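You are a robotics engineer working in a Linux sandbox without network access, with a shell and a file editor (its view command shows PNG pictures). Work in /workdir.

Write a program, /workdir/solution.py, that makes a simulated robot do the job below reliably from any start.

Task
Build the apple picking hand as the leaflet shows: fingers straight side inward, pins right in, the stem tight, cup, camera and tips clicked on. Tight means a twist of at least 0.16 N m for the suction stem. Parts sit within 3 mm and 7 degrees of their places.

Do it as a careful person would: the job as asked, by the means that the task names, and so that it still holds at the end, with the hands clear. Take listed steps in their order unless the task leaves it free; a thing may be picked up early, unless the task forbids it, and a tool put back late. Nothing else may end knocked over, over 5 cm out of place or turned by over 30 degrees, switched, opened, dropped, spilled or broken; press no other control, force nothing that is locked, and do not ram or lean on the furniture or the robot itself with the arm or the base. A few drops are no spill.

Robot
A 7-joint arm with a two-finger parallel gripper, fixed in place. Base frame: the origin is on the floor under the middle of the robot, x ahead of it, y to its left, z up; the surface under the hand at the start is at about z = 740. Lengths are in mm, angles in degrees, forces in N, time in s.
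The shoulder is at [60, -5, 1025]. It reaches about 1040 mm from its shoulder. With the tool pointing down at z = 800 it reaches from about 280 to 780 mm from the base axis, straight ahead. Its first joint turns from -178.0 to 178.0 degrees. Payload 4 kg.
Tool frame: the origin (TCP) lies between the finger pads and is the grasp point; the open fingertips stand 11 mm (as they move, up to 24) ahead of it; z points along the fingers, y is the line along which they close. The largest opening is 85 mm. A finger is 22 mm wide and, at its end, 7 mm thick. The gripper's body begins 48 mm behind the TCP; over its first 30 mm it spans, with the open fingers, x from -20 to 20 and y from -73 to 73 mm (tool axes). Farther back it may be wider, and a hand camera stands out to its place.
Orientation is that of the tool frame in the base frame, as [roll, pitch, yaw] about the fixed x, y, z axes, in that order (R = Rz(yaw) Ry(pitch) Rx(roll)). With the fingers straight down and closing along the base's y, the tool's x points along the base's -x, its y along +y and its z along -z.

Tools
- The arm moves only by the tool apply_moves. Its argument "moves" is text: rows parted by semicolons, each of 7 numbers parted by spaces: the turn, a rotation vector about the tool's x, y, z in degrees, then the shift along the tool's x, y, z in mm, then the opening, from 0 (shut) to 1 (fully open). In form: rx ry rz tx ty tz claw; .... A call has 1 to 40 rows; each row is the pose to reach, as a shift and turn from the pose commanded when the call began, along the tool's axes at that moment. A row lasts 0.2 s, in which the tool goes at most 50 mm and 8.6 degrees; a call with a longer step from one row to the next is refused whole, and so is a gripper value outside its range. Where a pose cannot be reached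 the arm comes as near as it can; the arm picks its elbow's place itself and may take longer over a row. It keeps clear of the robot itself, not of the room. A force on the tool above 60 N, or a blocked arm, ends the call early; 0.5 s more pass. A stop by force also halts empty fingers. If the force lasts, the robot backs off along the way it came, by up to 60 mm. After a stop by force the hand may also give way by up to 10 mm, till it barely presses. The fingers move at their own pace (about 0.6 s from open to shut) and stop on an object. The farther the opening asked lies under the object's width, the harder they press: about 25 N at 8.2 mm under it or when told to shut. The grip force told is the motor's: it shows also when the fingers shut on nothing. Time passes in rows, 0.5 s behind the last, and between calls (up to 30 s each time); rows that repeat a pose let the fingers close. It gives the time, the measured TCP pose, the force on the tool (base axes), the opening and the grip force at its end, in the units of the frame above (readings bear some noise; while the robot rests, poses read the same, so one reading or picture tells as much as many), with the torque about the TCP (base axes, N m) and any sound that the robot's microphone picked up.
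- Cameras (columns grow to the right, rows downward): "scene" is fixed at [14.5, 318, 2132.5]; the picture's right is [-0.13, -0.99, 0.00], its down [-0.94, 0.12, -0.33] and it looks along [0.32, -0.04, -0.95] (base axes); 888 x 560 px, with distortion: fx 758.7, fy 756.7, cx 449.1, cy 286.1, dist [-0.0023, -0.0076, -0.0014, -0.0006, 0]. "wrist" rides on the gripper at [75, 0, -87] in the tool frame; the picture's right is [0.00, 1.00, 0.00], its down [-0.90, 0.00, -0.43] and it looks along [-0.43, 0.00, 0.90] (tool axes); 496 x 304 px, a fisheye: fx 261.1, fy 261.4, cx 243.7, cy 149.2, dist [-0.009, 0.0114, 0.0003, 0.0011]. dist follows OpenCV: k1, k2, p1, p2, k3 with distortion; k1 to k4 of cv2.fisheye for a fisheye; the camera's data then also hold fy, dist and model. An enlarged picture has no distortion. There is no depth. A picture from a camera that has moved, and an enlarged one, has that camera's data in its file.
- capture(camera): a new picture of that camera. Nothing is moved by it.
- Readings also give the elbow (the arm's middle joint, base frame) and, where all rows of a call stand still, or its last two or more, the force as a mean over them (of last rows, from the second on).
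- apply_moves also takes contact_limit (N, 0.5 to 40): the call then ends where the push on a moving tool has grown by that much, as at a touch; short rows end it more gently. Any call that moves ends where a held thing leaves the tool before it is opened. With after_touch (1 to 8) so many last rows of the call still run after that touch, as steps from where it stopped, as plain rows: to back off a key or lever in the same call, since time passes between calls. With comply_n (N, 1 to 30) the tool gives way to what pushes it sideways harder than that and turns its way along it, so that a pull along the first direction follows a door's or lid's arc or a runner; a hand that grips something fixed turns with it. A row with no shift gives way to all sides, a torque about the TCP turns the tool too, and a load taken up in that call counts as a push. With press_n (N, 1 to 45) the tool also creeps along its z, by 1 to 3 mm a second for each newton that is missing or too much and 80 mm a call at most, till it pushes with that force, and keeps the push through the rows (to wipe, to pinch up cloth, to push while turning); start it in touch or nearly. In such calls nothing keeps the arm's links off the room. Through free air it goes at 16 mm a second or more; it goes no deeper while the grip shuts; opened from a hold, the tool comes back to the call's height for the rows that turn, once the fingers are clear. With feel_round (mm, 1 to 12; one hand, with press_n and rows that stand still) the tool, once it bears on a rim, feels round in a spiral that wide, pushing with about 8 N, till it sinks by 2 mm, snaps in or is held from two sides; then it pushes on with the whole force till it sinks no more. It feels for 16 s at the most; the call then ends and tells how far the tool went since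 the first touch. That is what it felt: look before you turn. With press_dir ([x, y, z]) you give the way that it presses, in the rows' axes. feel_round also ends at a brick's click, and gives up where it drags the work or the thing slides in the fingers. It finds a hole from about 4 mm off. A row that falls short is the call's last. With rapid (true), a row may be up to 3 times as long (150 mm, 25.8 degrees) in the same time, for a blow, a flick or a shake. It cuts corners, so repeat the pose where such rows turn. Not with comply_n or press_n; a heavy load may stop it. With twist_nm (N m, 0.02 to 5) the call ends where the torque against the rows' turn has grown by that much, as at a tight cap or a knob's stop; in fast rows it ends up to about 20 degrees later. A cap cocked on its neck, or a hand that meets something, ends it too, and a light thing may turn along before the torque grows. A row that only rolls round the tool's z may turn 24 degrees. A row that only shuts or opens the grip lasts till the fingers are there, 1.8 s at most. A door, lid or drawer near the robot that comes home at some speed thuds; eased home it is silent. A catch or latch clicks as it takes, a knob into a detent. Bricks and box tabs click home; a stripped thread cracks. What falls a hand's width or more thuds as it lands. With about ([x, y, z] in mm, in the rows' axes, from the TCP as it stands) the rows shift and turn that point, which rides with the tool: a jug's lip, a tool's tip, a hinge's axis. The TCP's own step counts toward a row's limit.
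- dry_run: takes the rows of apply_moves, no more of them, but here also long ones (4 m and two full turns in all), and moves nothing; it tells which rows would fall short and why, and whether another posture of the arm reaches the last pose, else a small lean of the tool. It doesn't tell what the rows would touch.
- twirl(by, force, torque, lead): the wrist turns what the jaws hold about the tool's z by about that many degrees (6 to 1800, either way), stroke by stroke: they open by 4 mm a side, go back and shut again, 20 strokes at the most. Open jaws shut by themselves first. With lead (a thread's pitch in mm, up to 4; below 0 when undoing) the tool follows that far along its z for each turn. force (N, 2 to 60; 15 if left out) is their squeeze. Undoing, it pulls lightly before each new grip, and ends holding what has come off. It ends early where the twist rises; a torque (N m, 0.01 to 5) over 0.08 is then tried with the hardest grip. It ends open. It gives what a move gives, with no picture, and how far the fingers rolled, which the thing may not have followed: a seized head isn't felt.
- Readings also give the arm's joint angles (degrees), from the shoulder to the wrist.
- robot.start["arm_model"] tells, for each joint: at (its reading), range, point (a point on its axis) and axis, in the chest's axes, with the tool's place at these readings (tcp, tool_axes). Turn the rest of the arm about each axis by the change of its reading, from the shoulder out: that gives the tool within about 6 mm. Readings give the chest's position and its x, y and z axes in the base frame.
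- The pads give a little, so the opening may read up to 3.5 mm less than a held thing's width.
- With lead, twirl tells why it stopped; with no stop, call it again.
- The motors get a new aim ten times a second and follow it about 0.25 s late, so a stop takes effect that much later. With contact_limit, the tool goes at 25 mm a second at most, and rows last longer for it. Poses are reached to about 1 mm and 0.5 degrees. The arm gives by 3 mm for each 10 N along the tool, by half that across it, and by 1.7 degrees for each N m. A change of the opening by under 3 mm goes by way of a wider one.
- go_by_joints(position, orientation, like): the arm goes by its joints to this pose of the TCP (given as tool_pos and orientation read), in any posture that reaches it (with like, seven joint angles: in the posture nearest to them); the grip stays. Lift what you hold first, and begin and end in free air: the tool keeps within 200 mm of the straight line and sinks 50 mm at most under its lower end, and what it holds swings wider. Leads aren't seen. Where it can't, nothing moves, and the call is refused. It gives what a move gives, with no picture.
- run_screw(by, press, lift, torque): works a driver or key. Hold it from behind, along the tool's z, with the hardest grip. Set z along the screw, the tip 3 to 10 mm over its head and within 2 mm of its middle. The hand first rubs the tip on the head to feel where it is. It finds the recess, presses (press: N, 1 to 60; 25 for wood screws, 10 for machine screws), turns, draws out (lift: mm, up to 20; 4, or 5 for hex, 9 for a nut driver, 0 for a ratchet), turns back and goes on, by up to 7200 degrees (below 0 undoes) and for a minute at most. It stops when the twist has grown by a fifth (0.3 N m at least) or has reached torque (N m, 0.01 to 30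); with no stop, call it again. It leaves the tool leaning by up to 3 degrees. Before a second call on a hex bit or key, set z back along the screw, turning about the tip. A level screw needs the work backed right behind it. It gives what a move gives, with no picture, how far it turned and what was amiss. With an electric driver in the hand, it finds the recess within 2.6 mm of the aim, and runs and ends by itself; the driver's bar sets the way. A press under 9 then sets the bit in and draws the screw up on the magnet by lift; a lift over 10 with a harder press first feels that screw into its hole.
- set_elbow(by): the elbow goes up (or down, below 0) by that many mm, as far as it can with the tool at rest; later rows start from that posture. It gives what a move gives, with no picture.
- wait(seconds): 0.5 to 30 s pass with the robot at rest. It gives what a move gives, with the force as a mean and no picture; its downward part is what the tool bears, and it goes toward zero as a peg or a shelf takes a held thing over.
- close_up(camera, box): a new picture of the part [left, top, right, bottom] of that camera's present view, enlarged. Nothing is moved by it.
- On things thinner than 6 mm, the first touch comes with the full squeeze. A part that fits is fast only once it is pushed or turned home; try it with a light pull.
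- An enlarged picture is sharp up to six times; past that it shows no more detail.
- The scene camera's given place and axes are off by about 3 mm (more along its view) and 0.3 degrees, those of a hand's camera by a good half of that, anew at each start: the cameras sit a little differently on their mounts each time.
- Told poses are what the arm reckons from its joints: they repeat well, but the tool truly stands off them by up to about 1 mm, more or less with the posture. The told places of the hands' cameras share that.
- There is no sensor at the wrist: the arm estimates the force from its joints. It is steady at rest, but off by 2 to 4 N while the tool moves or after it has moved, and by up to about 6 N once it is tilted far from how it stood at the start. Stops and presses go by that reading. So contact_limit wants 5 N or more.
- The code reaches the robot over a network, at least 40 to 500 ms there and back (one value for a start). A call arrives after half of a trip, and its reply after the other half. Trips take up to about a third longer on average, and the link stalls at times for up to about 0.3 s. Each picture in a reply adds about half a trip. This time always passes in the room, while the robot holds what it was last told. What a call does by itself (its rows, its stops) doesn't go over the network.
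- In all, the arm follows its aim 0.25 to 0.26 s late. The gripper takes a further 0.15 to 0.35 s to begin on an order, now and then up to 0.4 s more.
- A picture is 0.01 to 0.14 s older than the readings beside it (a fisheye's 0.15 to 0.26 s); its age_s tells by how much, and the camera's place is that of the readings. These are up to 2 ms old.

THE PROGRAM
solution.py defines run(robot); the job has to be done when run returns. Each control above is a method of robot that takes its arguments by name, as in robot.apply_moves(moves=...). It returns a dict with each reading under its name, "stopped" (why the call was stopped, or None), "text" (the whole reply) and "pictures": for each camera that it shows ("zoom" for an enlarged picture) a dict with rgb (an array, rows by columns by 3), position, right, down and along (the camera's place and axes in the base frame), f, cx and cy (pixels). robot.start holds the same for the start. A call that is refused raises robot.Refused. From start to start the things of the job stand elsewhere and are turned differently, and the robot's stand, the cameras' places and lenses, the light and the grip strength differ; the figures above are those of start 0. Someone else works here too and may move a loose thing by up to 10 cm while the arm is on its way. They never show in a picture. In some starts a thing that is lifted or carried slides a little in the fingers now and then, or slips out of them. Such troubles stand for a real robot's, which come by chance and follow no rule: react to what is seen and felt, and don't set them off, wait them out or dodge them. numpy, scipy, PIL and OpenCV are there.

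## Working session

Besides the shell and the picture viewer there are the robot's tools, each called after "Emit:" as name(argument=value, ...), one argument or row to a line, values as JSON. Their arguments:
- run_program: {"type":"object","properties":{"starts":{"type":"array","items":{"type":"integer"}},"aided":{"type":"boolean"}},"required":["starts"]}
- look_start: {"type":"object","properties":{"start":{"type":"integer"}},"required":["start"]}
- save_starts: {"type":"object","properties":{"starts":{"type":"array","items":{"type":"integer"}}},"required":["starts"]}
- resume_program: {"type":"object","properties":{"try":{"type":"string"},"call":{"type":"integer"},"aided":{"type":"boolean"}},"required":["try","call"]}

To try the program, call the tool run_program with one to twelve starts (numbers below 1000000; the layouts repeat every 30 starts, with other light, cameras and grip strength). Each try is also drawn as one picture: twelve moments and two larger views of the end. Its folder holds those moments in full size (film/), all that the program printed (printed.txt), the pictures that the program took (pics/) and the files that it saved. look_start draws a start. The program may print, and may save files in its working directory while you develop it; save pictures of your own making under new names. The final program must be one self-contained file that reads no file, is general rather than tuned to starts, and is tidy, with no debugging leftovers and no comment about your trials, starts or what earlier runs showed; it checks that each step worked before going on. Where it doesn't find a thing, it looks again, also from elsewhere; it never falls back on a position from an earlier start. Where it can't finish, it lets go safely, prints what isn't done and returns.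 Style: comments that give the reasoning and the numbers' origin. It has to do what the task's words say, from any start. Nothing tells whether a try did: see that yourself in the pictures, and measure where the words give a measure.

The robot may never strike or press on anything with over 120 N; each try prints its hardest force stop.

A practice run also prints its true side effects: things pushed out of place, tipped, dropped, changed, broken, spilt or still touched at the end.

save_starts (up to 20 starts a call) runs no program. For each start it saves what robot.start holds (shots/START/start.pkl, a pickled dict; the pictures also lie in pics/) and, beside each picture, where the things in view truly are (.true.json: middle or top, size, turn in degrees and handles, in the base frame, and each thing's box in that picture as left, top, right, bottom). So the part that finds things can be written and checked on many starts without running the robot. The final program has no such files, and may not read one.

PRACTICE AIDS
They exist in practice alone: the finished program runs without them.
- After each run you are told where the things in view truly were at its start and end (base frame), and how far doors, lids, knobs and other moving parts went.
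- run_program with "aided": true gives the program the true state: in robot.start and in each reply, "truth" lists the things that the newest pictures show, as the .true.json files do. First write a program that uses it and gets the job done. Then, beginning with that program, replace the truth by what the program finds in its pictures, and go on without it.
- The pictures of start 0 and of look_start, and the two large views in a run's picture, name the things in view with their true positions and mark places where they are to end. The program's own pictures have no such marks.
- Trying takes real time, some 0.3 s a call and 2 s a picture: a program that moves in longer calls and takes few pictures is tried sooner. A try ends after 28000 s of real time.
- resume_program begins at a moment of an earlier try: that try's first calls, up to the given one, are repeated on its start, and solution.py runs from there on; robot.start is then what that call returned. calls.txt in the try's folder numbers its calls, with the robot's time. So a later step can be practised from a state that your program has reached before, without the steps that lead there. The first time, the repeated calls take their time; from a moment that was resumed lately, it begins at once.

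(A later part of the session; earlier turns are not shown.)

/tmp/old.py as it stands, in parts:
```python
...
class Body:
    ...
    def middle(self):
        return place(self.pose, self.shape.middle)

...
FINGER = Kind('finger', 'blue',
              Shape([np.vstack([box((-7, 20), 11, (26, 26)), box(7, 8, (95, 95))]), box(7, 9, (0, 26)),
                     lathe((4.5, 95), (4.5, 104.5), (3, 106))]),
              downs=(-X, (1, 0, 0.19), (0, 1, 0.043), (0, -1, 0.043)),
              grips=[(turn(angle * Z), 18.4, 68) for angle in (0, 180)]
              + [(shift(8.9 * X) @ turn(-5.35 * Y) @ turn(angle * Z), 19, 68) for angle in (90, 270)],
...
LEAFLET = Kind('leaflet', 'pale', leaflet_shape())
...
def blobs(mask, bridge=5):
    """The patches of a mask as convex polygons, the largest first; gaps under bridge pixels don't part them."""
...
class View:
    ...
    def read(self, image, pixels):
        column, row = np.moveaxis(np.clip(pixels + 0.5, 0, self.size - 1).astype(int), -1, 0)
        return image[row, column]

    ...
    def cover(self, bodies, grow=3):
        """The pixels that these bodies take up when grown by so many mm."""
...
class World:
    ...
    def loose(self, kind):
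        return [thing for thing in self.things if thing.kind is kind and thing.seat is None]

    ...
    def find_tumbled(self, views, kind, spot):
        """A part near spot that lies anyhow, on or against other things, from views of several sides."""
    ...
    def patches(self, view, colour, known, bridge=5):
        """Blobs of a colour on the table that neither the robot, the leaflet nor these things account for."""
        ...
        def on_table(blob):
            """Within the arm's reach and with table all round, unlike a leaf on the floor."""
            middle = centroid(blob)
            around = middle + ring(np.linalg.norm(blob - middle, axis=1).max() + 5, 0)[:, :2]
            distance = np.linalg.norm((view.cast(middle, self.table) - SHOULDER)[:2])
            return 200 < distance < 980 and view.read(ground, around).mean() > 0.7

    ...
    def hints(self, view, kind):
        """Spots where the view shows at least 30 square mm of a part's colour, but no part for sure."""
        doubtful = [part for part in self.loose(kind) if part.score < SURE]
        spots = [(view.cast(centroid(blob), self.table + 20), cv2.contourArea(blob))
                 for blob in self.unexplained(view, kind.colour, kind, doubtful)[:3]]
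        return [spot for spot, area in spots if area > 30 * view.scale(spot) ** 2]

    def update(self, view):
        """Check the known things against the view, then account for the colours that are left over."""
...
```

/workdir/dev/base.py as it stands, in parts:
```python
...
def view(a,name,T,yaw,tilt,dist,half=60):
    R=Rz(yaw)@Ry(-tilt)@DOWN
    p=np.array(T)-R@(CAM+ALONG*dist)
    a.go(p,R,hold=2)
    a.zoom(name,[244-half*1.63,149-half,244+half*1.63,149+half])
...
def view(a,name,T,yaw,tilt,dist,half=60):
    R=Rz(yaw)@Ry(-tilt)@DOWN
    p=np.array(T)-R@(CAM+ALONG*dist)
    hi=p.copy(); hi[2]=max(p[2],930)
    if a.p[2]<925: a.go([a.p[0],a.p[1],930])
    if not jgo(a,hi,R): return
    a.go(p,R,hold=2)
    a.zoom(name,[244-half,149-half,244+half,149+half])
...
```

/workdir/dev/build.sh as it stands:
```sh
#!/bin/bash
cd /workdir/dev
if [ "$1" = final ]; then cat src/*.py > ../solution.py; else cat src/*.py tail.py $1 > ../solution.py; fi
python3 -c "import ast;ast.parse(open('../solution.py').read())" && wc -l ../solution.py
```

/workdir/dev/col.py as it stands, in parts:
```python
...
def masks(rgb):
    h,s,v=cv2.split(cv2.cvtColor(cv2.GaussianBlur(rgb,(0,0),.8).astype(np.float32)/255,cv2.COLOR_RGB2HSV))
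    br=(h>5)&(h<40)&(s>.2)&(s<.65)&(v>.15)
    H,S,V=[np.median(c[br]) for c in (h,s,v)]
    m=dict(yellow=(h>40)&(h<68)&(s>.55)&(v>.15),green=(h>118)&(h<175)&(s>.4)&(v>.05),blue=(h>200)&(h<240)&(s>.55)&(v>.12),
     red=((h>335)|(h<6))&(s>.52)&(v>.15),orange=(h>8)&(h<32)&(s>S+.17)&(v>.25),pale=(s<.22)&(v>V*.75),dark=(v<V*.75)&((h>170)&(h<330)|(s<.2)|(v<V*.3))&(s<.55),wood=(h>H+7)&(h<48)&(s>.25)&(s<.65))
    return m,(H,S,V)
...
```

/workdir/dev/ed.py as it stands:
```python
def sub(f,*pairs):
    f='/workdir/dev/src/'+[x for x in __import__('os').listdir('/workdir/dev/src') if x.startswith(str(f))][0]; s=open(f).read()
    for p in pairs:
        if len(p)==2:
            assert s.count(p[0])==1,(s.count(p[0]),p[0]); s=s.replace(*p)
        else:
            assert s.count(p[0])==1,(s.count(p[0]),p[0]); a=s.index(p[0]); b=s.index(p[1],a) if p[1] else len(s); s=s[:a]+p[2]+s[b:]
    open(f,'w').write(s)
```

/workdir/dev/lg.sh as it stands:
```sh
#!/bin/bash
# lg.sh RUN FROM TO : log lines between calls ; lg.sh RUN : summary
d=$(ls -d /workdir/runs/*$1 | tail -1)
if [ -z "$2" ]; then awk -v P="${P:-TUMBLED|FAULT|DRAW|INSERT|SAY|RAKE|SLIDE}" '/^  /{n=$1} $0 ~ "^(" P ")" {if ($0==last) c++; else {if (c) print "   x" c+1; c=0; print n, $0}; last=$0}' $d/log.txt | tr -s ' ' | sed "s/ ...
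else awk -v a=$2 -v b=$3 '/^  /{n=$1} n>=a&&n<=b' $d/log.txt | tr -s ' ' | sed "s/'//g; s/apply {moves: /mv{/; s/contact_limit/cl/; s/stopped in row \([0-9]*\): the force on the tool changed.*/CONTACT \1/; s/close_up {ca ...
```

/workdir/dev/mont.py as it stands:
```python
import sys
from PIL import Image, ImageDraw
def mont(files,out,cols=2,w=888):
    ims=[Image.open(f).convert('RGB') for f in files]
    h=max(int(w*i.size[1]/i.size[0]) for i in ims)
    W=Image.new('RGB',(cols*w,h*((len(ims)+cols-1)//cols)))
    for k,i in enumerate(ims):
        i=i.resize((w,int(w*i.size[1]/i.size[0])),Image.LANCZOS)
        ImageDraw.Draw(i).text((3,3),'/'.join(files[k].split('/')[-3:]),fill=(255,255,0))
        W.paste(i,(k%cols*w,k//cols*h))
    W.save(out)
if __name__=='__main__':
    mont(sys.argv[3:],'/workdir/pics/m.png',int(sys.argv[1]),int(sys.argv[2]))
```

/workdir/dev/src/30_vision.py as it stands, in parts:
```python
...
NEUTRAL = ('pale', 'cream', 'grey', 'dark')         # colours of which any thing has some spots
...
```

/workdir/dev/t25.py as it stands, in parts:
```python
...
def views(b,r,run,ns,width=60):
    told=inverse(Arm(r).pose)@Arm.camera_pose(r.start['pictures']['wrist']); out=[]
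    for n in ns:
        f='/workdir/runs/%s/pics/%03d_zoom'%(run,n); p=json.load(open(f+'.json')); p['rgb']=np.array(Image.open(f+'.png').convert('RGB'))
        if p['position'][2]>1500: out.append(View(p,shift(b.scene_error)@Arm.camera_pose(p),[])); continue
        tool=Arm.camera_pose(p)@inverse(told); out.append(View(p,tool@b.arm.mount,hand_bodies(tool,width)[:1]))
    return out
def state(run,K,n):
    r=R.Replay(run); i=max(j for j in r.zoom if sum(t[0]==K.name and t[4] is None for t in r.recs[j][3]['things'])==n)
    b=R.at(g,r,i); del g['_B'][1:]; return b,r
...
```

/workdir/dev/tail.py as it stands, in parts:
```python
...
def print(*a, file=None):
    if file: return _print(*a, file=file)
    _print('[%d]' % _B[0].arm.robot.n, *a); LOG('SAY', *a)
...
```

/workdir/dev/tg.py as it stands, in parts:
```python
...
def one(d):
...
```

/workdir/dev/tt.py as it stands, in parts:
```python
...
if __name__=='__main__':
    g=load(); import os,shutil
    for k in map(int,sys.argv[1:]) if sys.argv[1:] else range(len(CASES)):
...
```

```bash
cd /workdir/dev; python3 - <<'E'
from ed import sub
sub(40,("    def patches(self, view, colour, known, bridge=5):\n","        def on_table(blob):",
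'''    def patches(self, view, colour, known, bridge=5, on_leaflet=False):
        """Blobs of a colour on the table that neither the robot, the leaflet nor these things account for.

        With on_leaflet, they may reach onto it: unlike a printed part, a real one reaches beyond it too.
        """
        robot, leaflet = view.cover(view.screens, grow=5), view.cover([self.one(LEAFLET)], grow=5)
        screened = robot if on_leaflet else robot | leaflet
        found = [blob for blob in blobs(view.masks[colour] & ~screened & ~view.cover(known), bridge)
                 if not view.read(leaflet, blob).all()]
        ground = found and view.masks['brown'] | robot | leaflet | view.cover(self.things)

'''),
("""            return [blob for blob in self.patches(view, colour, known) if cv2.contourArea(blob) < largest][:8]
""","""            return [blob for blob in self.patches(view, colour, known, on_leaflet=colour not in NEUTRAL)
                    if cv2.contourArea(blob) < largest][:8]
"""))
E
./build.sh; S="127 157 159 12 17 47 16 14 185 13 152 123"; python3 tg.py $S | tr '|' '\n'| sed 's/^ //; s/ $//' > /tmp/b.txt; diff /tmp/a.txt /tmp/b.txt && echo same
cat > t32.py <<'E'
from t25 import *
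import builtins; print=builtins.print
b,r=state('029_start23',FINGER,3); w=b.world; w.things.remove(min(w.loose(FINGER),key=lambda p:p.middle[1]))
vs=views(b,r,'028_start23',(138,140,145))
for v in vs: w.update(v); print([h.round() for h in w.hints(v,FINGER)],[(p.middle.round(),round(float(p.score),2)) for p in w.loose(FINGER)])
p=w.find_tumbled(vs,FINGER,w.hints(vs[0],FINGER)[0]); print(p.score,p.middle)
E
python3 t32.py; cat src_027/*.py tail.py > /tmp/old.py; sed 's#g=load()#g=load("/tmp/old.py")#' tt.py > tt0.py; python3 tt0.py 0 2>&1 | tail -3
```

```text
2385 ../solution.py
same
[array([ 769., -299.,  759.])] [(array([ 808., -208.,  804.]), 0.92), (array([ 778., -247.,  804.]), 0.91)]
[array([ 770., -294.,  759.])] [(array([ 808., -208.,  804.]), 0.92), (array([ 775., -248.,  804.]), 0.87), (array([ 752., -276.,  804.]), 0.41)]
[array([ 764., -301.,  759.])] [(array([ 808., -208.,  804.]), 0.92), (array([ 777., -245.,  804.]), 0.9)]
0.9081543802604775 [ 780.14 -309.65  772.93]
  File "/tmp/old.py", line 2222, in _wrap
    f = getattr(cls, name)
AttributeError: type object 'Planner' has no attribute 'slide'
```

```bash
cd /workdir/dev; (cat src_027/*.py; echo "Planner.slide=Planner.make_room=Builder.slide_rack=lambda *a:0"; cat tail.py) > /tmp/old.py; python3 tt0.py 0 2>&1 | tail -2; python3 tt.py 0; python3 mont.py 3 500 ../pics/t0_?.jpg
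```

```text
0 017_start60 FINGER None 6s
0 017_start60 FINGER None 6s
```

View /workdir/pics/m.png

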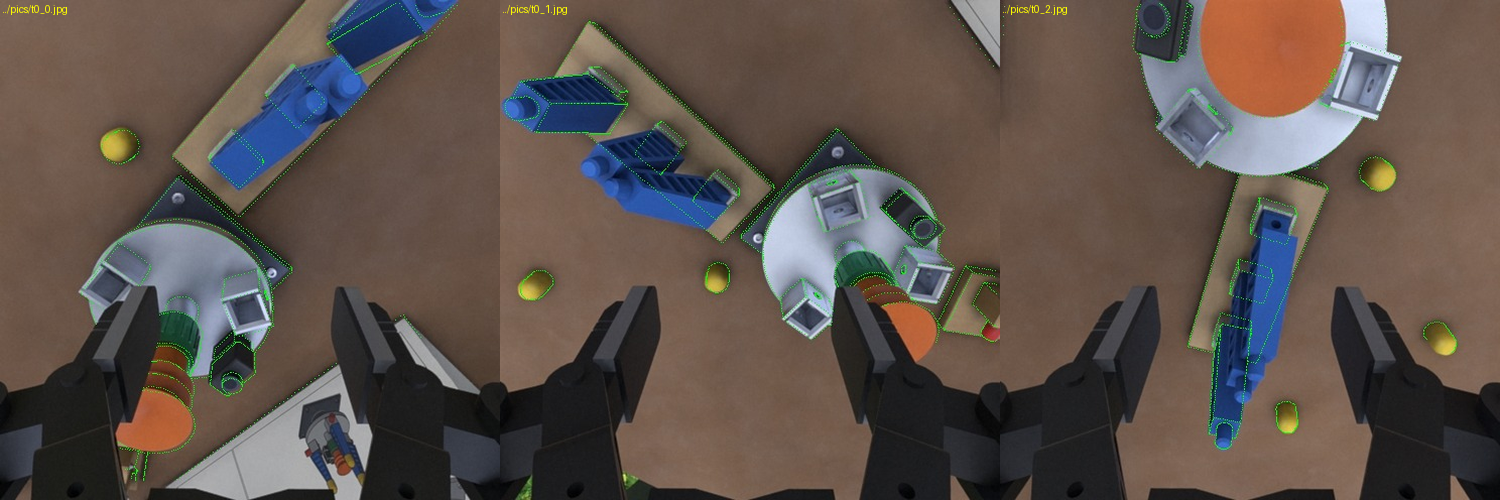

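Emit:
run_program(
  starts=[42,44,59,80,81,82,83,84,85,86,87,88],
)

```text
start 42: the program ran to its end; ended at 730 s after 348 calls; force stops 0; side effects: none; picture: runs/031_start42/film.png
truly, at the start (base frame, mm): picker finger middle [715.0, 375.0, 805.0], turned -88.0 degrees; locking pin middle [655.0, -16.0, 774.0], turned -91.0 degrees; picker finger middle [717.0, 325.0, 805.0], turned -88.0 degrees; locking pin middle [654.0, -66.0, 774.0], turned -91.0 degrees; picker finger middle [719.0, 275.0, 805.0], turned -88.0 degrees; locking pin middle [653.0, -116.0, 774.0], turned -91.0 degrees; air filter middle [576.0, 200.0, 753.0], turned 108.0 degrees; finger tip middle [504.0, 135.0, 752.0], turned 164.0 degrees; finger tip middle [617.0, 305.0, 752.0], turned -175.0 degrees; finger tip middle [508.0, 300.0, 752.0], turned -105.0 degrees; suction stem middle [538.0, -8.0, 758.0], turned -28.0 degrees; suction cup middle [399.0, -104.0, 759.0], turned 54.0 degrees; camera module middle [644.0, -212.0, 748.0], turned -62.0 degrees
truly, at the end (base frame, mm): picker finger middle [598.0, 110.0, 845.0], turned 180.0 degrees; picker finger middle [676.0, 64.0, 845.0], turned -60.0 degrees; locking pin middle [676.0, 64.0, 802.0], turned 29.0 degrees; picker finger middle [676.0, 156.0, 845.0], turned 61.0 degrees; locking pin middle [677.0, 156.0, 802.0], turned 149.0 degrees; finger tip middle [604.0, 110.0, 899.0], turned 165.0 degrees; finger tip middle [673.0, 70.0, 899.0], turned -166.0 degrees; finger tip middle [673.0, 150.0, 899.0], turned -105.0 degrees; suction stem middle [650.0, 110.0, 835.0], turned -17.0 degrees; suction cup middle [650.0, 110.0, 861.0], turned 53.0 degrees; camera module middle [695.0, 110.0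, 811.0], turned -90.0 degrees; pin holder middle [648.0, -66.0, 762.0], turned -91.0 degrees; leaflet middle [888.0, 179.0, 873.0], turned -91.0 degrees; finger holder middle [717.0, 331.0, 754.0], turned -88.0 degrees; camera holder middle [719.0, -195.0, 752.0], turned -101.0 degrees
[326] Trying again, since the finger tip is no longer where it was.
[346] The hand is built.
[348] calls 348 sim 729.9 real 642

start 44: the program ran to its end; ended at 647 s after 303 calls; force stops 0; side effects: none; picture: runs/031_start44/film.png
truly, at the start (base frame, mm): picker finger middle [697.0, 412.0, 805.0], turned -99.0 degrees; locking pin middle [595.0, 4.0, 774.0], turned -68.0 degrees; picker finger middle [689.0, 363.0, 805.0], turned -99.0 degrees; locking pin middle [613.0, -42.0, 774.0], turned -68.0 degrees; picker finger middle [681.0, 314.0, 805.0], turned -99.0 degrees; locking pin middle [632.0, -88.0, 774.0], turned -68.0 degrees; air filter middle [692.0, 36.0, 753.0], turned 173.0 degrees; finger tip middle [425.0, 219.0, 752.0], turned -6.0 degrees; finger tip middle [441.0, 271.0, 752.0], turned 7.0 degrees; finger tip middle [415.0, 322.0, 752.0], turned 63.0 degrees; suction stem middle [481.0, -24.0, 758.0], turned 29.0 degrees; suction cup middle [483.0, -116.0, 759.0], turned 130.0 degrees; camera module middle [705.0, -33.0, 757.0], turned 106.0 degrees
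truly, at the end (base frame, mm): picker finger middle [626.0, 156.0, 845.0], turned 61.0 degrees; locking pin middle [547.0, 110.0, 802.0], turned -90.0 degrees; picker finger middle [548.0, 110.0, 845.0], turned -180.0 degrees; locking pin middle [626.0, 64.0, 802.0], turned 30.0 degrees; picker finger middle [626.0, 65.0, 845.0], turned -60.0 degrees; locking pin middle [626.0, 157.0, 802.0], turned 151.0 degrees; finger tip middle [623.0, 70.0, 899.0], turned 0.0 degrees; finger tip middle [554.0, 110.0, 899.0], turned 6.0 degrees; finger tip middle [623.0, 150.0, 899.0], turned 62.0 degrees; suction stem middle [600.0, 110.0, 835.0], turned 35.0 degrees; suction cup middle [600.0, 110.0, 861.0], turned 130.0 degrees; camera module middle [645.0, 111.0, 811.0], turned 90.0 degrees; pin holder middle [608.0, -44.0, 762.0], turned -68.0 degrees; leaflet middle [914.0, 130.0, 873.0], turned -90.0 degrees; finger holder middle [690.0, 369.0, 754.0], turned -99.0 degrees
[301] The hand is built.
[303] calls 303 sim 647.0 real 611

start 59: the program ran to its end; ended at 831 s after 387 calls; force stops 0; side effects: none; picture: runs/031_start59/film.png
truly, at the start (base frame, mm): picker finger middle [636.0, 324.0, 805.0], turned -68.0 degrees; locking pin middle [656.0, -29.0, 774.0], turned -82.0 degrees; picker finger middle [654.0, 277.0, 805.0], turned -68.0 degrees; locking pin middle [663.0, -79.0, 774.0], turned -82.0 degrees; picker finger middle [673.0, 231.0, 805.0], turned -68.0 degrees; locking pin middle [670.0, -128.0, 774.0], turned -82.0 degrees; air filter middle [380.0, 279.0, 753.0], turned -111.0 degrees; finger tip middle [458.0, 108.0, 752.0], turned -42.0 degrees; finger tip middle [424.0, 231.0, 752.0], turned -77.0 degrees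; finger tip middle [581.0, 410.0, 752.0], turned -61.0 degrees; suction stem middle [477.0, 53.0, 758.0], turned 57.0 degrees; suction cup middle [417.0, -22.0, 759.0], turned -29.0 degrees; camera module middle [678.0, 76.0, 757.0], turned 131.0 degrees; camera holder middle [600.0, -220.0, 752.0], turned -90.0 degrees; pin holder middle [658.0, -80.0, 762.0], turned -82.0 degrees
truly, at the end (base frame, mm): picker finger middle [626.0, 156.0, 845.0], turned 60.0 degrees; locking pin middle [547.0, 111.0, 802.0], turned -90.0 degrees; picker finger middle [548.0, 110.0, 845.0], turned -180.0 degrees; picker finger middle [626.0, 65.0, 845.0], turned -60.0 degrees; locking pin middle [626.0, 157.0, 802.0], turned 151.0 degrees; finger tip middle [623.0, 71.0, 899.0], turned -42.0 degrees; finger tip middle [623.0, 150.0, 899.0], turned -76.0 degrees; finger tip middle [554.0, 110.0, 899.0], turned -61.0 degrees; suction stem middle [600.0, 110.0, 835.0], turned 63.0 degrees; suction cup middle [600.0, 110.0, 861.0], turned -29.0 degrees; camera module middle [645.0, 111.0, 811.0], turned 90.0 degrees; finger holder middle [652.0, 284.0, 754.0], turned -68.0 degrees; pin holder middle [658.0, -79.0, 762.0], turned -82.0 degrees; leaflet middle [885.0, 100.0, 873.0], turned -82.0 degrees; camera holder middle [600.0, -220.0, 752.0], turned -90.0 degrees
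[243] Trying again, since the jaws did not close on the pin.
[385] The hand is built.
[387] calls 387 sim 830.8 real 736

start 80: the program ran to its end; ended at 734 s after 309 calls; force stops 0; side effects: none; picture: runs/031_start80/film.png
truly, at the start (base frame, mm): picker finger middle [626.0, 341.0, 805.0], turned -90.0 degrees; locking pin middle [634.0, -44.0, 774.0], turned -75.0 degrees; picker finger middle [626.0, 291.0, 805.0], turned -90.0 degrees; locking pin middle [646.0, -93.0, 774.0], turned -75.0 degrees; picker finger middle [626.0, 241.0, 805.0], turned -90.0 degrees; locking pin middle [659.0, -141.0, 774.0], turned -75.0 degrees; air filter middle [677.0, 128.0, 753.0], turned -78.0 degrees; finger tip middle [483.0, 135.0, 752.0], turned -7.0 degrees; finger tip middle [513.0, 216.0, 752.0], turned 52.0 degrees; finger tip middle [448.0, 278.0, 752.0], turned -63.0 degrees; suction stem middle [441.0, 76.0, 758.0], turned 172.0 degrees; suction cup middle [539.0, -137.0, 759.0], turned 47.0 degrees; camera module middle [738.0, 12.0, 757.0], turned -162.0 degrees; finger holder middle [626.0, 298.0, 754.0], turned -90.0 degrees
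truly, at the end (base frame, mm): picker finger middle [626.0, 156.0, 845.0], turned 60.0 degrees; locking pin middle [547.0, 111.0, 802.0], turned -90.0 degrees; picker finger middle [547.0, 110.0, 845.0], turned -180.0 degrees; locking pin middle [626.0, 64.0, 802.0], turned 29.0 degrees; picker finger middle [626.0, 65.0, 845.0], turned -60.0 degrees; locking pin middle [627.0, 156.0, 802.0], turned 150.0 degrees; finger tip middle [623.0, 150.0, 899.0], turned -7.0 degrees; finger tip middle [623.0, 70.0, 899.0], turned 52.0 degrees; finger tip middle [554.0, 110.0, 899.0], turned -63.0 degrees; suction stem middle [600.0, 110.0, 835.0], turned 179.0 degrees; suction cup middle [600.0, 110.0, 861.0], turned 77.0 degrees; camera module middle [645.0, 110.0, 811.0], turned -90.0 degrees; pin holder middle [641.0, -94.0, 762.0], turned -75.0 degrees; leaflet middle [891.0, 154.0, 873.0], turned -88.0 degrees; finger holder middle [626.0, 298.0, 754.0], turned -90.0 degrees; camera holder middle [600.0, -220.0, 752.0], turned -90.0 degrees
[307] The hand is built.
[309] calls 309 sim 733.7 real 641

start 81: the program ran to its end; ended at 706 s after 299 calls; force stops 0; side effects: none; picture: runs/031_start81/film.png
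truly, at the start (base frame, mm): picker finger middle [638.0, 482.0, 805.0], turned -94.0 degrees; locking pin middle [585.0, 131.0, 774.0], turned -60.0 degrees; picker finger middle [634.0, 432.0, 805.0], turned -94.0 degrees; locking pin middle [610.0, 88.0, 774.0], turned -60.0 degrees; picker finger middle [631.0, 382.0, 805.0], turned -94.0 degrees; locking pin middle [635.0, 44.0, 774.0], turned -60.0 degrees; air filter middle [373.0, -92.0, 753.0], turned -26.0 degrees; finger tip middle [534.0, 435.0, 752.0], turned 46.0 degrees; finger tip middle [462.0, 471.0, 752.0], turned -141.0 degrees; finger tip middle [407.0, 454.0, 752.0], turned -122.0 degrees; suction stem middle [425.0, 99.0, 758.0], turned -37.0 degrees; suction cup middle [451.0, -22.0, 759.0], turned 90.0 degrees; camera module middle [572.0, -85.0, 757.0], turned -94.0 degrees; camera holder middle [533.0, -88.0, 752.0], turned -106.0 degrees
truly, at the end (base frame, mm): picker finger middle [576.0, 306.0, 845.0], turned 60.0 degrees; locking pin middle [497.0, 261.0, 802.0], turned -90.0 degrees; picker finger middle [498.0, 260.0, 845.0], turned -180.0 degrees; picker finger middle [576.0, 215.0, 845.0], turned -60.0 degrees; locking pin middle [576.0, 307.0, 802.0], turned 151.0 degrees; finger tip middle [504.0, 260.0, 899.0], turned 45.0 degrees; finger tip middle [573.0, 221.0, 899.0], turned -140.0 degrees; finger tip middle [573.0, 300.0, 899.0], turned -121.0 degrees; suction stem middle [550.0, 260.0, 835.0], turned -15.0 degrees; suction cup middle [550.0, 260.0, 861.0], turned 90.0 degrees; camera module middle [595.0, 261.0, 811.0], turned -90.0 degrees; pin holder middle [605.0, 85.0, 762.0], turned -60.0 degrees; finger holder middle [635.0, 439.0, 754.0], turned -94.0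 degrees; leaflet middle [812.0, 319.0, 873.0], turned -81.0 degrees; camera holder middle [533.0, -88.0, 752.0], turned -106.0 degrees
[297] The hand is built.
[299] calls 299 sim 705.7 real 622

start 82: the program ran to its end; ended at 733 s after 304 calls; force stops 0; side effects: none; picture: runs/031_start82/film.png
truly, at the start (base frame, mm): picker finger middle [537.0, 457.0, 805.0], turned -67.0 degrees; locking pin middle [613.0, 2.0, 774.0], turned -77.0 degrees; picker finger middle [556.0, 411.0, 805.0], turned -67.0 degrees; locking pin middle [624.0, -47.0, 774.0], turned -77.0 degrees; picker finger middle [575.0, 365.0, 805.0], turned -67.0 degrees; locking pin middle [635.0, -96.0, 774.0], turned -77.0 degrees; air filter middle [471.0, 40.0, 753.0], turned -58.0 degrees; finger tip middle [642.0, 212.0, 752.0], turned 156.0 degrees; finger tip middle [478.0, 213.0, 752.0], turned -119.0 degrees; finger tip middle [373.0, 367.0, 752.0], turned -84.0 degrees; suction stem middle [476.0, 120.0, 758.0], turned 103.0 degrees; suction cup middle [464.0, -20.0, 759.0], turned -13.0 degrees; camera module middle [518.0, -125.0, 757.0], turned -170.0 degrees; pin holder middle [619.0, -48.0, 762.0], turned -77.0 degrees; leaflet middle [794.0, 219.0, 873.0], turned -87.0 degrees; finger holder middle [553.0, 417.0, 754.0], turned -67.0 degrees
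truly, at the end (base frame, mm): picker finger middle [576.0, 206.0, 845.0], turned 60.0 degrees; locking pin middle [497.0, 160.0, 802.0], turned -91.0 degrees; picker finger middle [498.0, 160.0, 845.0], turned 180.0 degrees; locking pin middle [576.0, 114.0, 802.0], turned 29.0 degrees; picker finger middle [576.0, 115.0, 845.0], turned -60.0 degrees; locking pin middle [577.0, 206.0, 802.0], turned 150.0 degrees; finger tip middle [573.0, 120.0, 899.0], turned 156.0 degrees; finger tip middle [504.0, 160.0, 899.0], turned -134.0 degrees; finger tip middle [573.0, 200.0, 899.0], turned -118.0 degrees; suction stem middle [550.0, 160.0, 835.0], turned 112.0 degrees; suction cup middle [550.0, 160.0, 861.0], turned 2.0 degrees; camera module middle [595.0, 161.0, 812.0], turned -90.0 degrees; leaflet middle [794.0, 219.0, 873.0], turned -87.0 degrees; pin holder middle [617.0, -48.0, 762.0], turned -76.0 degrees; camera holder middle [550.0, -170.0, 752.0], turned -90.0 degrees; finger holder middle [553.0, 417.0, 754.0], turned -67.0 degrees
[302] The hand is built.
[304] calls 304 sim 732.6 real 639

start 83: the program ran to its end; ended at 939 s after 345 calls; force stops 0; side effects: none; picture: runs/031_start83/film.png
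truly, at the start (base frame, mm): picker finger middle [805.0, -206.0, 805.0], turned -127.0 degrees; locking pin middle [608.0, -449.0, 774.0], turned -156.0 degrees; picker finger middle [775.0, -246.0, 805.0], turned -127.0 degrees; locking pin middle [562.0, -469.0, 774.0], turned -156.0 degrees; picker finger middle [745.0, -286.0, 805.0], turned -127.0 degrees; locking pin middle [517.0, -489.0, 774.0], turned -156.0 degrees; air filter middle [621.0, -192.0, 753.0], turned -140.0 degrees; finger tip middle [512.0, -196.0, 752.0], turned -120.0 degrees; finger tip middle [664.0, -262.0, 752.0], turned -129.0 degrees; finger tip middle [583.0, -109.0, 752.0], turned -73.0 degrees; suction stem middle [476.0, -347.0, 758.0], turned 97.0 degrees; suction cup middle [459.0, -589.0, 759.0], turned 134.0 degrees; camera module middle [284.0, -532.0, 757.0], turned -22.0 degrees; pin holder middle [560.0, -464.0, 762.0], turned -156.0 degrees; camera holder middle [339.0, -580.0, 752.0], turned -135.0 degrees
truly, at the end (base frame, mm): picker finger middle [535.0, -310.0, 845.0], turned 135.0 degrees; locking pin middle [625.0, -332.0, 802.0], turned 106.0 degrees; picker finger middle [623.0, -333.0, 845.0], turned 14.0 degrees; locking pin middle [559.0, -399.0, 802.0], turned -16.0 degrees; picker finger middle [559.0, -397.0, 845.0], turned -105.0 degrees; locking pin middle [535.0, -309.0, 802.0], turned -135.0 degrees; finger tip middle [540.0, -314.0, 899.0], turned -120.0 degrees; finger tip middle [617.0, -335.0, 899.0], turned -130.0 degrees; finger tip middle [561.0, -391.0, 899.0], turned -72.0 degrees; suction stem middle [573.0, -347.0, 835.0], turned 103.0 degrees; suction cup middle [573.0, -347.0, 861.0], turned 135.0 degrees; camera module middle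 [605.0, -378.0, 811.0], turned 45.0 degrees; pin holder middle [559.0, -470.0, 762.0], turned -157.0 degrees; leaflet middle [805.0, -478.0, 873.0], turned -131.0 degrees; finger holder middle [779.0, -241.0, 754.0], turned -127.0 degrees
[343] The hand is built.
[345] calls 345 sim 938.6 real 782

start 84: the program ran to its end; ended at 608 s after 296 calls; force stops 0; side effects: none; picture: runs/031_start84/film.png
truly, at the start (base frame, mm): picker finger middle [602.0, 413.0, 805.0], turned -75.0 degrees; locking pin middle [648.0, 94.0, 774.0], turned -102.0 degrees; picker finger middle [615.0, 365.0, 805.0], turned -75.0 degrees; locking pin middle [638.0, 45.0, 774.0], turned -102.0 degrees; picker finger middle [628.0, 316.0, 805.0], turned -75.0 degrees; locking pin middle [628.0, -4.0, 774.0], turned -102.0 degrees; air filter middle [420.0, 226.0, 753.0], turned 170.0 degrees; finger tip middle [525.0, 347.0, 752.0], turned -137.0 degrees; finger tip middle [500.0, 429.0, 752.0], turned -19.0 degrees; finger tip middle [560.0, 535.0, 752.0], turned 9.0 degrees; suction stem middle [393.0, 140.0, 758.0], turned 35.0 degrees; suction cup middle [465.0, 80.0, 759.0], turned 8.0 degrees; camera module middle [736.0, -53.0, 757.0], turned -180.0 degrees
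truly, at the end (base frame, mm): picker finger middle [626.0, 255.0, 845.0], turned 60.0 degrees; locking pin middle [627.0, 256.0, 802.0], turned 149.0 degrees; picker finger middle [547.0, 210.0, 845.0], turned 180.0 degrees; locking pin middle [626.0, 164.0, 802.0], turned 29.0 degrees; picker finger middle [626.0, 165.0, 845.0], turned -60.0 degrees; locking pin middle [547.0, 210.0, 802.0], turned -90.0 degrees; finger tip middle [623.0, 170.0, 899.0], turned -137.0 degrees; finger tip middle [554.0, 210.0, 899.0], turned -17.0 degrees; finger tip middle [623.0, 250.0, 899.0], turned 9.0 degrees; suction stem middle [600.0, 210.0, 835.0], turned 38.0 degrees; suction cup middle [600.0, 210.0, 861.0], turned 8.0 degrees; camera module middle [645.0, 210.0, 811.0], turned -90.0 degrees; leaflet middle [831.0, 284.0, 873.0], turned -79.0 degrees; finger holder middle [614.0, 371.0, 754.0], turned -75.0 degrees; pin holder middle [632.0, 46.0, 762.0], turned -102.0 degrees
[294] The hand is built.
[296] calls 296 sim 608.2 real 586

start 85: the program ran to its end; ended at 687 s after 328 calls; force stops 0; side effects: none; picture: runs/031_start85/film.png
truly, at the start (base frame, mm): picker finger middle [641.0, 399.0, 805.0], turned -84.0 degrees; locking pin middle [616.0, 16.0, 774.0], turned -86.0 degrees; picker finger middle [647.0, 350.0, 805.0], turned -84.0 degrees; locking pin middle [620.0, -34.0, 774.0], turned -86.0 degrees; picker finger middle [652.0, 300.0, 805.0], turned -84.0 degrees; locking pin middle [624.0, -84.0, 774.0], turned -86.0 degrees; air filter middle [451.0, 162.0, 753.0], turned 90.0 degrees; finger tip middle [673.0, 208.0, 752.0], turned 62.0 degrees; finger tip middle [504.0, 304.0, 752.0], turned 169.0 degrees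; finger tip middle [536.0, 363.0, 752.0], turned 13.0 degrees; suction stem middle [460.0, 119.0, 758.0], turned -173.0 degrees; suction cup middle [474.0, -27.0, 759.0], turned 13.0 degrees; camera module middle [532.0, -235.0, 757.0], turned -5.0 degrees; pin holder middle [615.0, -34.0, 762.0], turned -86.0 degrees
truly, at the end (base frame, mm): picker finger middle [547.0, 110.0, 845.0], turned 180.0 degrees; locking pin middle [627.0, 64.0, 802.0], turned 30.0 degrees; picker finger middle [626.0, 65.0, 845.0], turned -60.0 degrees; locking pin middle [547.0, 111.0, 802.0], turned -90.0 degrees; picker finger middle [619.0, 145.0, 845.0], turned -120.0 degrees; locking pin middle [626.0, 156.0, 802.0], turned 150.0 degrees; finger tip middle [623.0, 150.0, 899.0], turned 61.0 degrees; finger tip middle [554.0, 110.0, 899.0], turned 168.0 degrees; finger tip middle [623.0, 70.0, 899.0], turned 13.0 degrees; suction stem middle [600.0, 110.0, 835.0], turned -163.0 degrees; suction cup middle [600.0, 110.0, 861.0], turned 13.0 degrees; camera module middle [645.0, 111.0, 811.0], turned 90.0 degrees; leaflet middle [840.0, 166.0, 873.0], turned -84.0 degrees; pin holder middle [615.0, -34.0, 762.0], turned -86.0 degrees; finger holder middle [646.0, 355.0, 754.0], turned -84.0 degrees
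[120] Trying again, since the arm stopped in row 7: the held thing left the tool.
[121] Trying again, since the finger slipped out of the fingers.
[326] The hand is built.
[328] calls 328 sim 686.8 real 653

start 86: the program ran to its end; ended at 684 s after 317 calls; force stops 0; side effects: none; picture: runs/031_start86/film.png
truly, at the start (base frame, mm): picker finger middle [644.0, 398.0, 805.0], turned -99.0 degrees; locking pin middle [599.0, 79.0, 774.0], turned -61.0 degrees; picker finger middle [635.0, 349.0, 805.0], turned -99.0 degrees; locking pin middle [623.0, 35.0, 774.0], turned -61.0 degrees; picker finger middle [627.0, 299.0, 805.0], turned -99.0 degrees; locking pin middle [648.0, -9.0, 774.0], turned -61.0 degrees; air filter middle [725.0, 299.0, 753.0], turned -156.0 degrees; finger tip middle [544.0, 303.0, 752.0], turned -96.0 degrees; finger tip middle [544.0, 369.0, 752.0], turned 67.0 degrees; finger tip middle [532.0, 542.0, 752.0], turned -103.0 degrees; suction stem middle [499.0, 193.0, 758.0], turned -28.0 degrees; suction cup middle [475.0, -47.0, 759.0], turned -16.0 degrees; camera module middle [657.0, -132.0, 757.0], turned 169.0 degrees; pin holder middle [619.0, 32.0, 762.0], turned -61.0 degrees; camera holder middle [600.0, -120.0, 752.0], turned -90.0 degrees
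truly, at the end (base frame, mm): picker finger middle [626.0, 256.0, 845.0], turned 61.0 degrees; locking pin middle [547.0, 211.0, 802.0], turned -90.0 degrees; picker finger middle [547.0, 210.0, 845.0], turned -180.0 degrees; picker finger middle [626.0, 165.0, 845.0], turned -60.0 degrees; locking pin middle [627.0, 256.0, 802.0], turned 151.0 degrees; finger tip middle [623.0, 171.0, 899.0], turned -95.0 degrees; finger tip middle [623.0, 250.0, 899.0], turned 68.0 degrees; finger tip middle [554.0, 210.0, 899.0], turned -104.0 degrees; suction stem middle [600.0, 210.0, 835.0], turned -23.0 degrees; suction cup middle [600.0, 210.0, 861.0], turned -16.0 degrees; camera module middle [645.0, 211.0, 812.0], turned -90.0 degrees; finger holder middle [636.0, 355.0, 754.0], turned -99.0 degrees; pin holder middle [619.0, 33.0, 762.0], turned -61.0 degrees; leaflet middle [848.0, 240.0, 873.0], turned -89.0 degrees; camera holder middle [600.0, -120.0, 752.0], turned -90.0 degrees
[315] The hand is built.
[317] calls 317 sim 684.2 real 627

start 87: the program ran to its end; ended at 648 s after 301 calls; force stops 0; side effects: none; picture: runs/031_start87/film.png
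truly, at the start (base frame, mm): picker finger middle [622.0, 432.0, 805.0], turned -92.0 degrees; locking pin middle [602.0, 67.0, 774.0], turned -87.0 degrees; picker finger middle [620.0, 382.0, 805.0], turned -92.0 degrees; locking pin middle [605.0, 17.0, 774.0], turned -87.0 degrees; picker finger middle [619.0, 332.0, 805.0], turned -92.0 degrees; locking pin middle [608.0, -33.0, 774.0], turned -87.0 degrees; air filter middle [709.0, -172.0, 753.0], turned 139.0 degrees; finger tip middle [606.0, 261.0, 752.0], turned 79.0 degrees; finger tip middle [356.0, 340.0, 752.0], turned 61.0 degrees; finger tip middle [382.0, 454.0, 752.0], turned 95.0 degrees; suction stem middle [348.0, 112.0, 758.0], turned -56.0 degrees; suction cup middle [404.0, -75.0, 759.0], turned -93.0 degrees; camera module middle [414.0, 133.0, 757.0], turned 125.0 degrees; camera holder middle [550.0, -170.0, 752.0], turned -90.0 degrees; pin holder middle [600.0, 17.0, 762.0], turned -87.0 degrees; leaflet middle [784.0, 87.0, 873.0], turned -86.0 degrees
truly, at the end (base frame, mm): picker finger middle [576.0, 206.0, 845.0], turned 60.0 degrees; locking pin middle [577.0, 114.0, 802.0], turned 28.0 degrees; picker finger middle [497.0, 160.0, 845.0], turned 180.0 degrees; locking pin middle [497.0, 160.0, 802.0], turned -90.0 degrees; picker finger middle [576.0, 115.0, 845.0], turned -60.0 degrees; locking pin middle [576.0, 206.0, 802.0], turned 151.0 degrees; finger tip middle [573.0, 200.0, 899.0], turned 78.0 degrees; finger tip middle [573.0, 120.0, 899.0], turned 61.0 degrees; finger tip middle [504.0, 160.0, 899.0], turned 97.0 degrees; suction stem middle [550.0, 160.0, 835.0], turned -55.0 degrees; suction cup middle [550.0, 160.0, 861.0], turned -92.0 degrees; camera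 module middle [595.0, 160.0, 811.0], turned 89.0 degrees; leaflet middle [784.0, 87.0, 873.0], turned -86.0 degrees; pin holder middle [600.0, 18.0, 762.0], turned -87.0 degrees; finger holder middle [621.0, 388.0, 754.0], turned -92.0 degrees
[299] The hand is built.
[301] calls 301 sim 648.4 real 610

start 88: the program ran to its end; ended at 808 s after 348 calls; force stops 0; side effects: none; picture: runs/031_start88/film.png
truly, at the start (base frame, mm): picker finger middle [656.0, 571.0, 805.0], turned -94.0 degrees; locking pin middle [739.0, 187.0, 774.0], turned -97.0 degrees; picker finger middle [653.0, 521.0, 805.0], turned -94.0 degrees; locking pin middle [733.0, 138.0, 774.0], turned -97.0 degrees; picker finger middle [650.0, 471.0, 805.0], turned -94.0 degrees; locking pin middle [727.0, 88.0, 774.0], turned -97.0 degrees; air filter middle [631.0, 404.0, 753.0], turned 84.0 degrees; finger tip middle [587.0, 181.0, 752.0], turned 130.0 degrees; finger tip middle [532.0, 272.0, 752.0], turned -53.0 degrees; finger tip middle [487.0, 462.0, 752.0], turned 169.0 degrees; suction stem middle [629.0, 64.0, 758.0], turned 13.0 degrees; suction cup middle [436.0, 72.0, 759.0], turned 107.0 degrees; camera module middle [700.0, -76.0, 757.0], turned 4.0 degrees
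truly, at the end (base frame, mm): picker finger middle [597.0, 260.0, 845.0], turned -180.0 degrees; locking pin middle [676.0, 307.0, 802.0], turned 152.0 degrees; picker finger middle [677.0, 215.0, 845.0], turned -60.0 degrees; locking pin middle [677.0, 214.0, 802.0], turned 27.0 degrees; picker finger middle [676.0, 306.0, 845.0], turned 60.0 degrees; locking pin middle [597.0, 261.0, 802.0], turned -90.0 degrees; finger tip middle [673.0, 220.0, 899.0], turned 131.0 degrees; finger tip middle [604.0, 260.0, 899.0], turned -52.0 degrees; finger tip middle [673.0, 300.0, 899.0], turned -116.0 degrees; suction stem middle [650.0, 260.0, 835.0], turned 15.0 degrees; suction cup middle [650.0, 260.0, 861.0], turned 107.0 degrees; camera module middle [695.0, 260.0, 811.0], turned 90.0 degrees; pin holder middle [728.0, 134.0, 762.0], turned -96.0 degrees; leaflet middle [913.0, 213.0, 873.0], turned -83.0 degrees; finger holder middle [653.0, 528.0, 754.0], turned -94.0 degrees
[346] The hand is built.
[348] calls 348 sim 808.3 real 718
```

```bash
cd /workdir/dev; W=170 ./lg.sh 031_start85 108 150 | grep -v "mv{.*[0-9] $" | grep -v "pic "; grep -E "INSPECT finger" ../runs/031_start85/log.txt; ls ../runs/031_start85/v1[1-5]*; echo; W=150 ./lg.sh 031_start59 233 246
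```

```text
PALM True [600.16 109.85 791.05 -0. 0. 0.05] seen 0.55 match 0.83
INSPECT camera [0.3 0.88] match 0.97
UPDATE tip:1.00 rack:0.78 nger:0.93 nger:0.92 nger:0.97 tip:0.98 | n 18
PLAN finger [651.28 306.31 751.04 -0. -0.03 -83.97] tilt 0 roll 68 cost 0.0 0.5 open 34.4 hold [ -0. 0. 93.73 0. 180. 0. ] to palm
UPDATE tip:0.99 rack:0.89 nger:0.98 nger:0.92 nger:0.90 tip:0.95 tip:0.99 | n 18
PLAN finger [651.56 306.44 751.05 0.03 -0.02 -83.87] tilt 0 roll 68 cost 0.0 0.1 open 34.4 hold [ -0. 0. 93.73 0. 180. 0. ] to palm
PUT finger tilt 0 roll 112 at [623. 70.38 884.4 ] open 34.4 palm
 120 mv{14} t 317.5 [652.6 294.7 993.8] F [1.1 -2.2 -0.3] w 0.0/16 stopped in row 7: the held thing left the tool; the commanded pose is now the measured one
SAY Trying again since the arm stopped in row 7: the held thing left the tool.
SAY Trying again since the finger slipped out of the fingers.
UPDATE tip:0.98 rack:0.91 nger:0.94 nger:0.77 tip:0.97 tip:0.95 nger:0.75 | n 18
UPDATE tip:0.99 rack:0.92 nger:0.90 tip:0.95 tip:0.98 nger:0.73 | n 18
PLAN finger [651.77 301.98 751.02 0.04 -0.02 -83.57] tilt 0 roll 69 cost 0.0 0.1 open 34.4 hold [ -0. 0. 93.73 0. 180. 0. ] to palm
UPDATE tip:0.96 rack:0.88 nger:0.94 tip:0.95 tip:0.99 nger:0.91 | n 18
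PLAN finger [651.05 299.44 750.81 2.38 -1.67 95.14] tilt 2 roll 68 cost 0.3 0.1 open 34.4 hold [ -0. 0. 93.73 -180. 0. -0. ] to palm
UPDATE tip:0.98 rack:0.95 nger:0.96 tip:0.94 tip:0.95 nger:0.89 | n 18
PUT finger tilt 0 roll 45 at [622.98 149.47 884.31] open 34.4 palm
HELD finger moved [ 0.91 0.15 1.26 -0.6 7.19 0.03] foot [10.37 0.95 0.63] match 0.66
PALM True [600.72 109.86 791.02 -0. 0. 0.13] seen 0.72 match 0.83
PUT finger tilt 7 roll 45 at [624.27 150.76 885.51] open 34.4 palm
HELD finger moved [ 0.07 -0. -0.1 0. -0.06 -0.08] foot [-0.01 -0.02 -0.09] match 0.66
PALM True [600.94 110.02 791.02 -0. 0. 0.06] seen 0.81 match 0.87
PUT finger tilt 7 roll 45 at [624.48 150.81 885.43] open 34.4 palm
 143 mv{12 cl: 7.0} t 357.3 [624.0 149.2 906.4] F [0.3 -1.0 2.5] w 18.0/20 CONTACT 5
INSERT finger True []
PALM True [601. 109.89 791.03 -0. 0. 0.15] seen 0.71 match 0.88
INSPECT finger [-1.16 0.76] match 0.81
INSPECT finger [-1.16  0.76] match 0.81
INSPECT finger [1.47 0.3 ] match 0.91
INSPECT finger [2.26 0.18] match 0.87
INSPECT finger tip [0.75 0.34] match 1.00
INSPECT finger tip [0.64 0.16] match 1.00
INSPECT finger tip [0.5  0.32] match 0.97
../runs/031_start85/v112_look.jpg
../runs/031_start85/v115_look.jpg
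../runs/031_start85/v124_look.jpg
../runs/031_start85/v126_look.jpg
../runs/031_start85/v129_look.jpg
../runs/031_start85/v132_look.jpg
../runs/031_start85/v138_held.jpg
../runs/031_start85/v140_held.jpg
../runs/031_start85/v148_insp.jpg
../runs/031_start85/v151_look.jpg
../runs/031_start85/v154_look.jpg

 233 mv{2} t 532.3 [629.8 -134.8 836.3] F [1.0 -0.2 0.7] w 29.7/0 
 234 mv{11 cl: 9.0} t 535.0 [640.6 -131.8 787.5] F [0.8 0.4 1.1] w 29.7/0 
 235 mv{2} t 537.3 [640.6 -131.6 787.7] F [1.0 -0.4 0.0] w 12.9/3 stopped in row 2: the held thing left the tool; the commanded pose is now the measur
 236 mv{2} t 539.0 [640.6 -131.6 787.6] F [1.2 -0.4 -0.4] w 12.9/3 stopped in row 2: the held thing left the tool; the commanded pose is now the measu
 237 mv{2} t 540.0 [640.5 -131.6 787.6] F [1.3 -0.3 -0.2] w 12.9/3 
 238 mv{10} t 543.0 [619.8 -134.2 788.6] F [2.3 -0.9 -0.4] w 11.6/0 
 239 mv{8} t 545.2 [601.8 -137.6 789.2] F [1.7 -0.1 0.1] w 5.0/40 
 240 pic wrist 104
DRAW [-0.84 0.16 -0.53] 0.81
 241 mv{2} t 547.8 [602.0 -137.4 789.3] F [1.4 -0.2 0.1] w 5.0/40 
 242 mv{2} t 549.1 [602.0 -137.5 789.3] F [1.3 -0.1 0.0] w 28.7/0 
 243 mv{8} t 551.3 [629.8 -134.3 836.2] F [-0.3 0.7 -0.8] w 28.7/0 
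SAY Trying again since the jaws did not close on the pin.
 244 mv{7} t 553.3 [670.1 -127.7 908.9] F [0.7 -0.9 0.2] w 28.7/0 
 245 mv{2} t 554.8 [670.0 -127.7 908.8] F [0.4 -0.5 0.3] w 60.1/0 
 246 pic wrist 104
UPDATE rack:0.87 lder:0.71 pin:0.70 | n 18
```

```bash
cd /workdir/runs/031_start85; python3 ../../dev/mont.py 3 496 v115_look.jpg v126_look.jpg v129_look.jpg v132_look.jpg v138_held.jpg v148_insp.jpg
```

```text
(no output)
```

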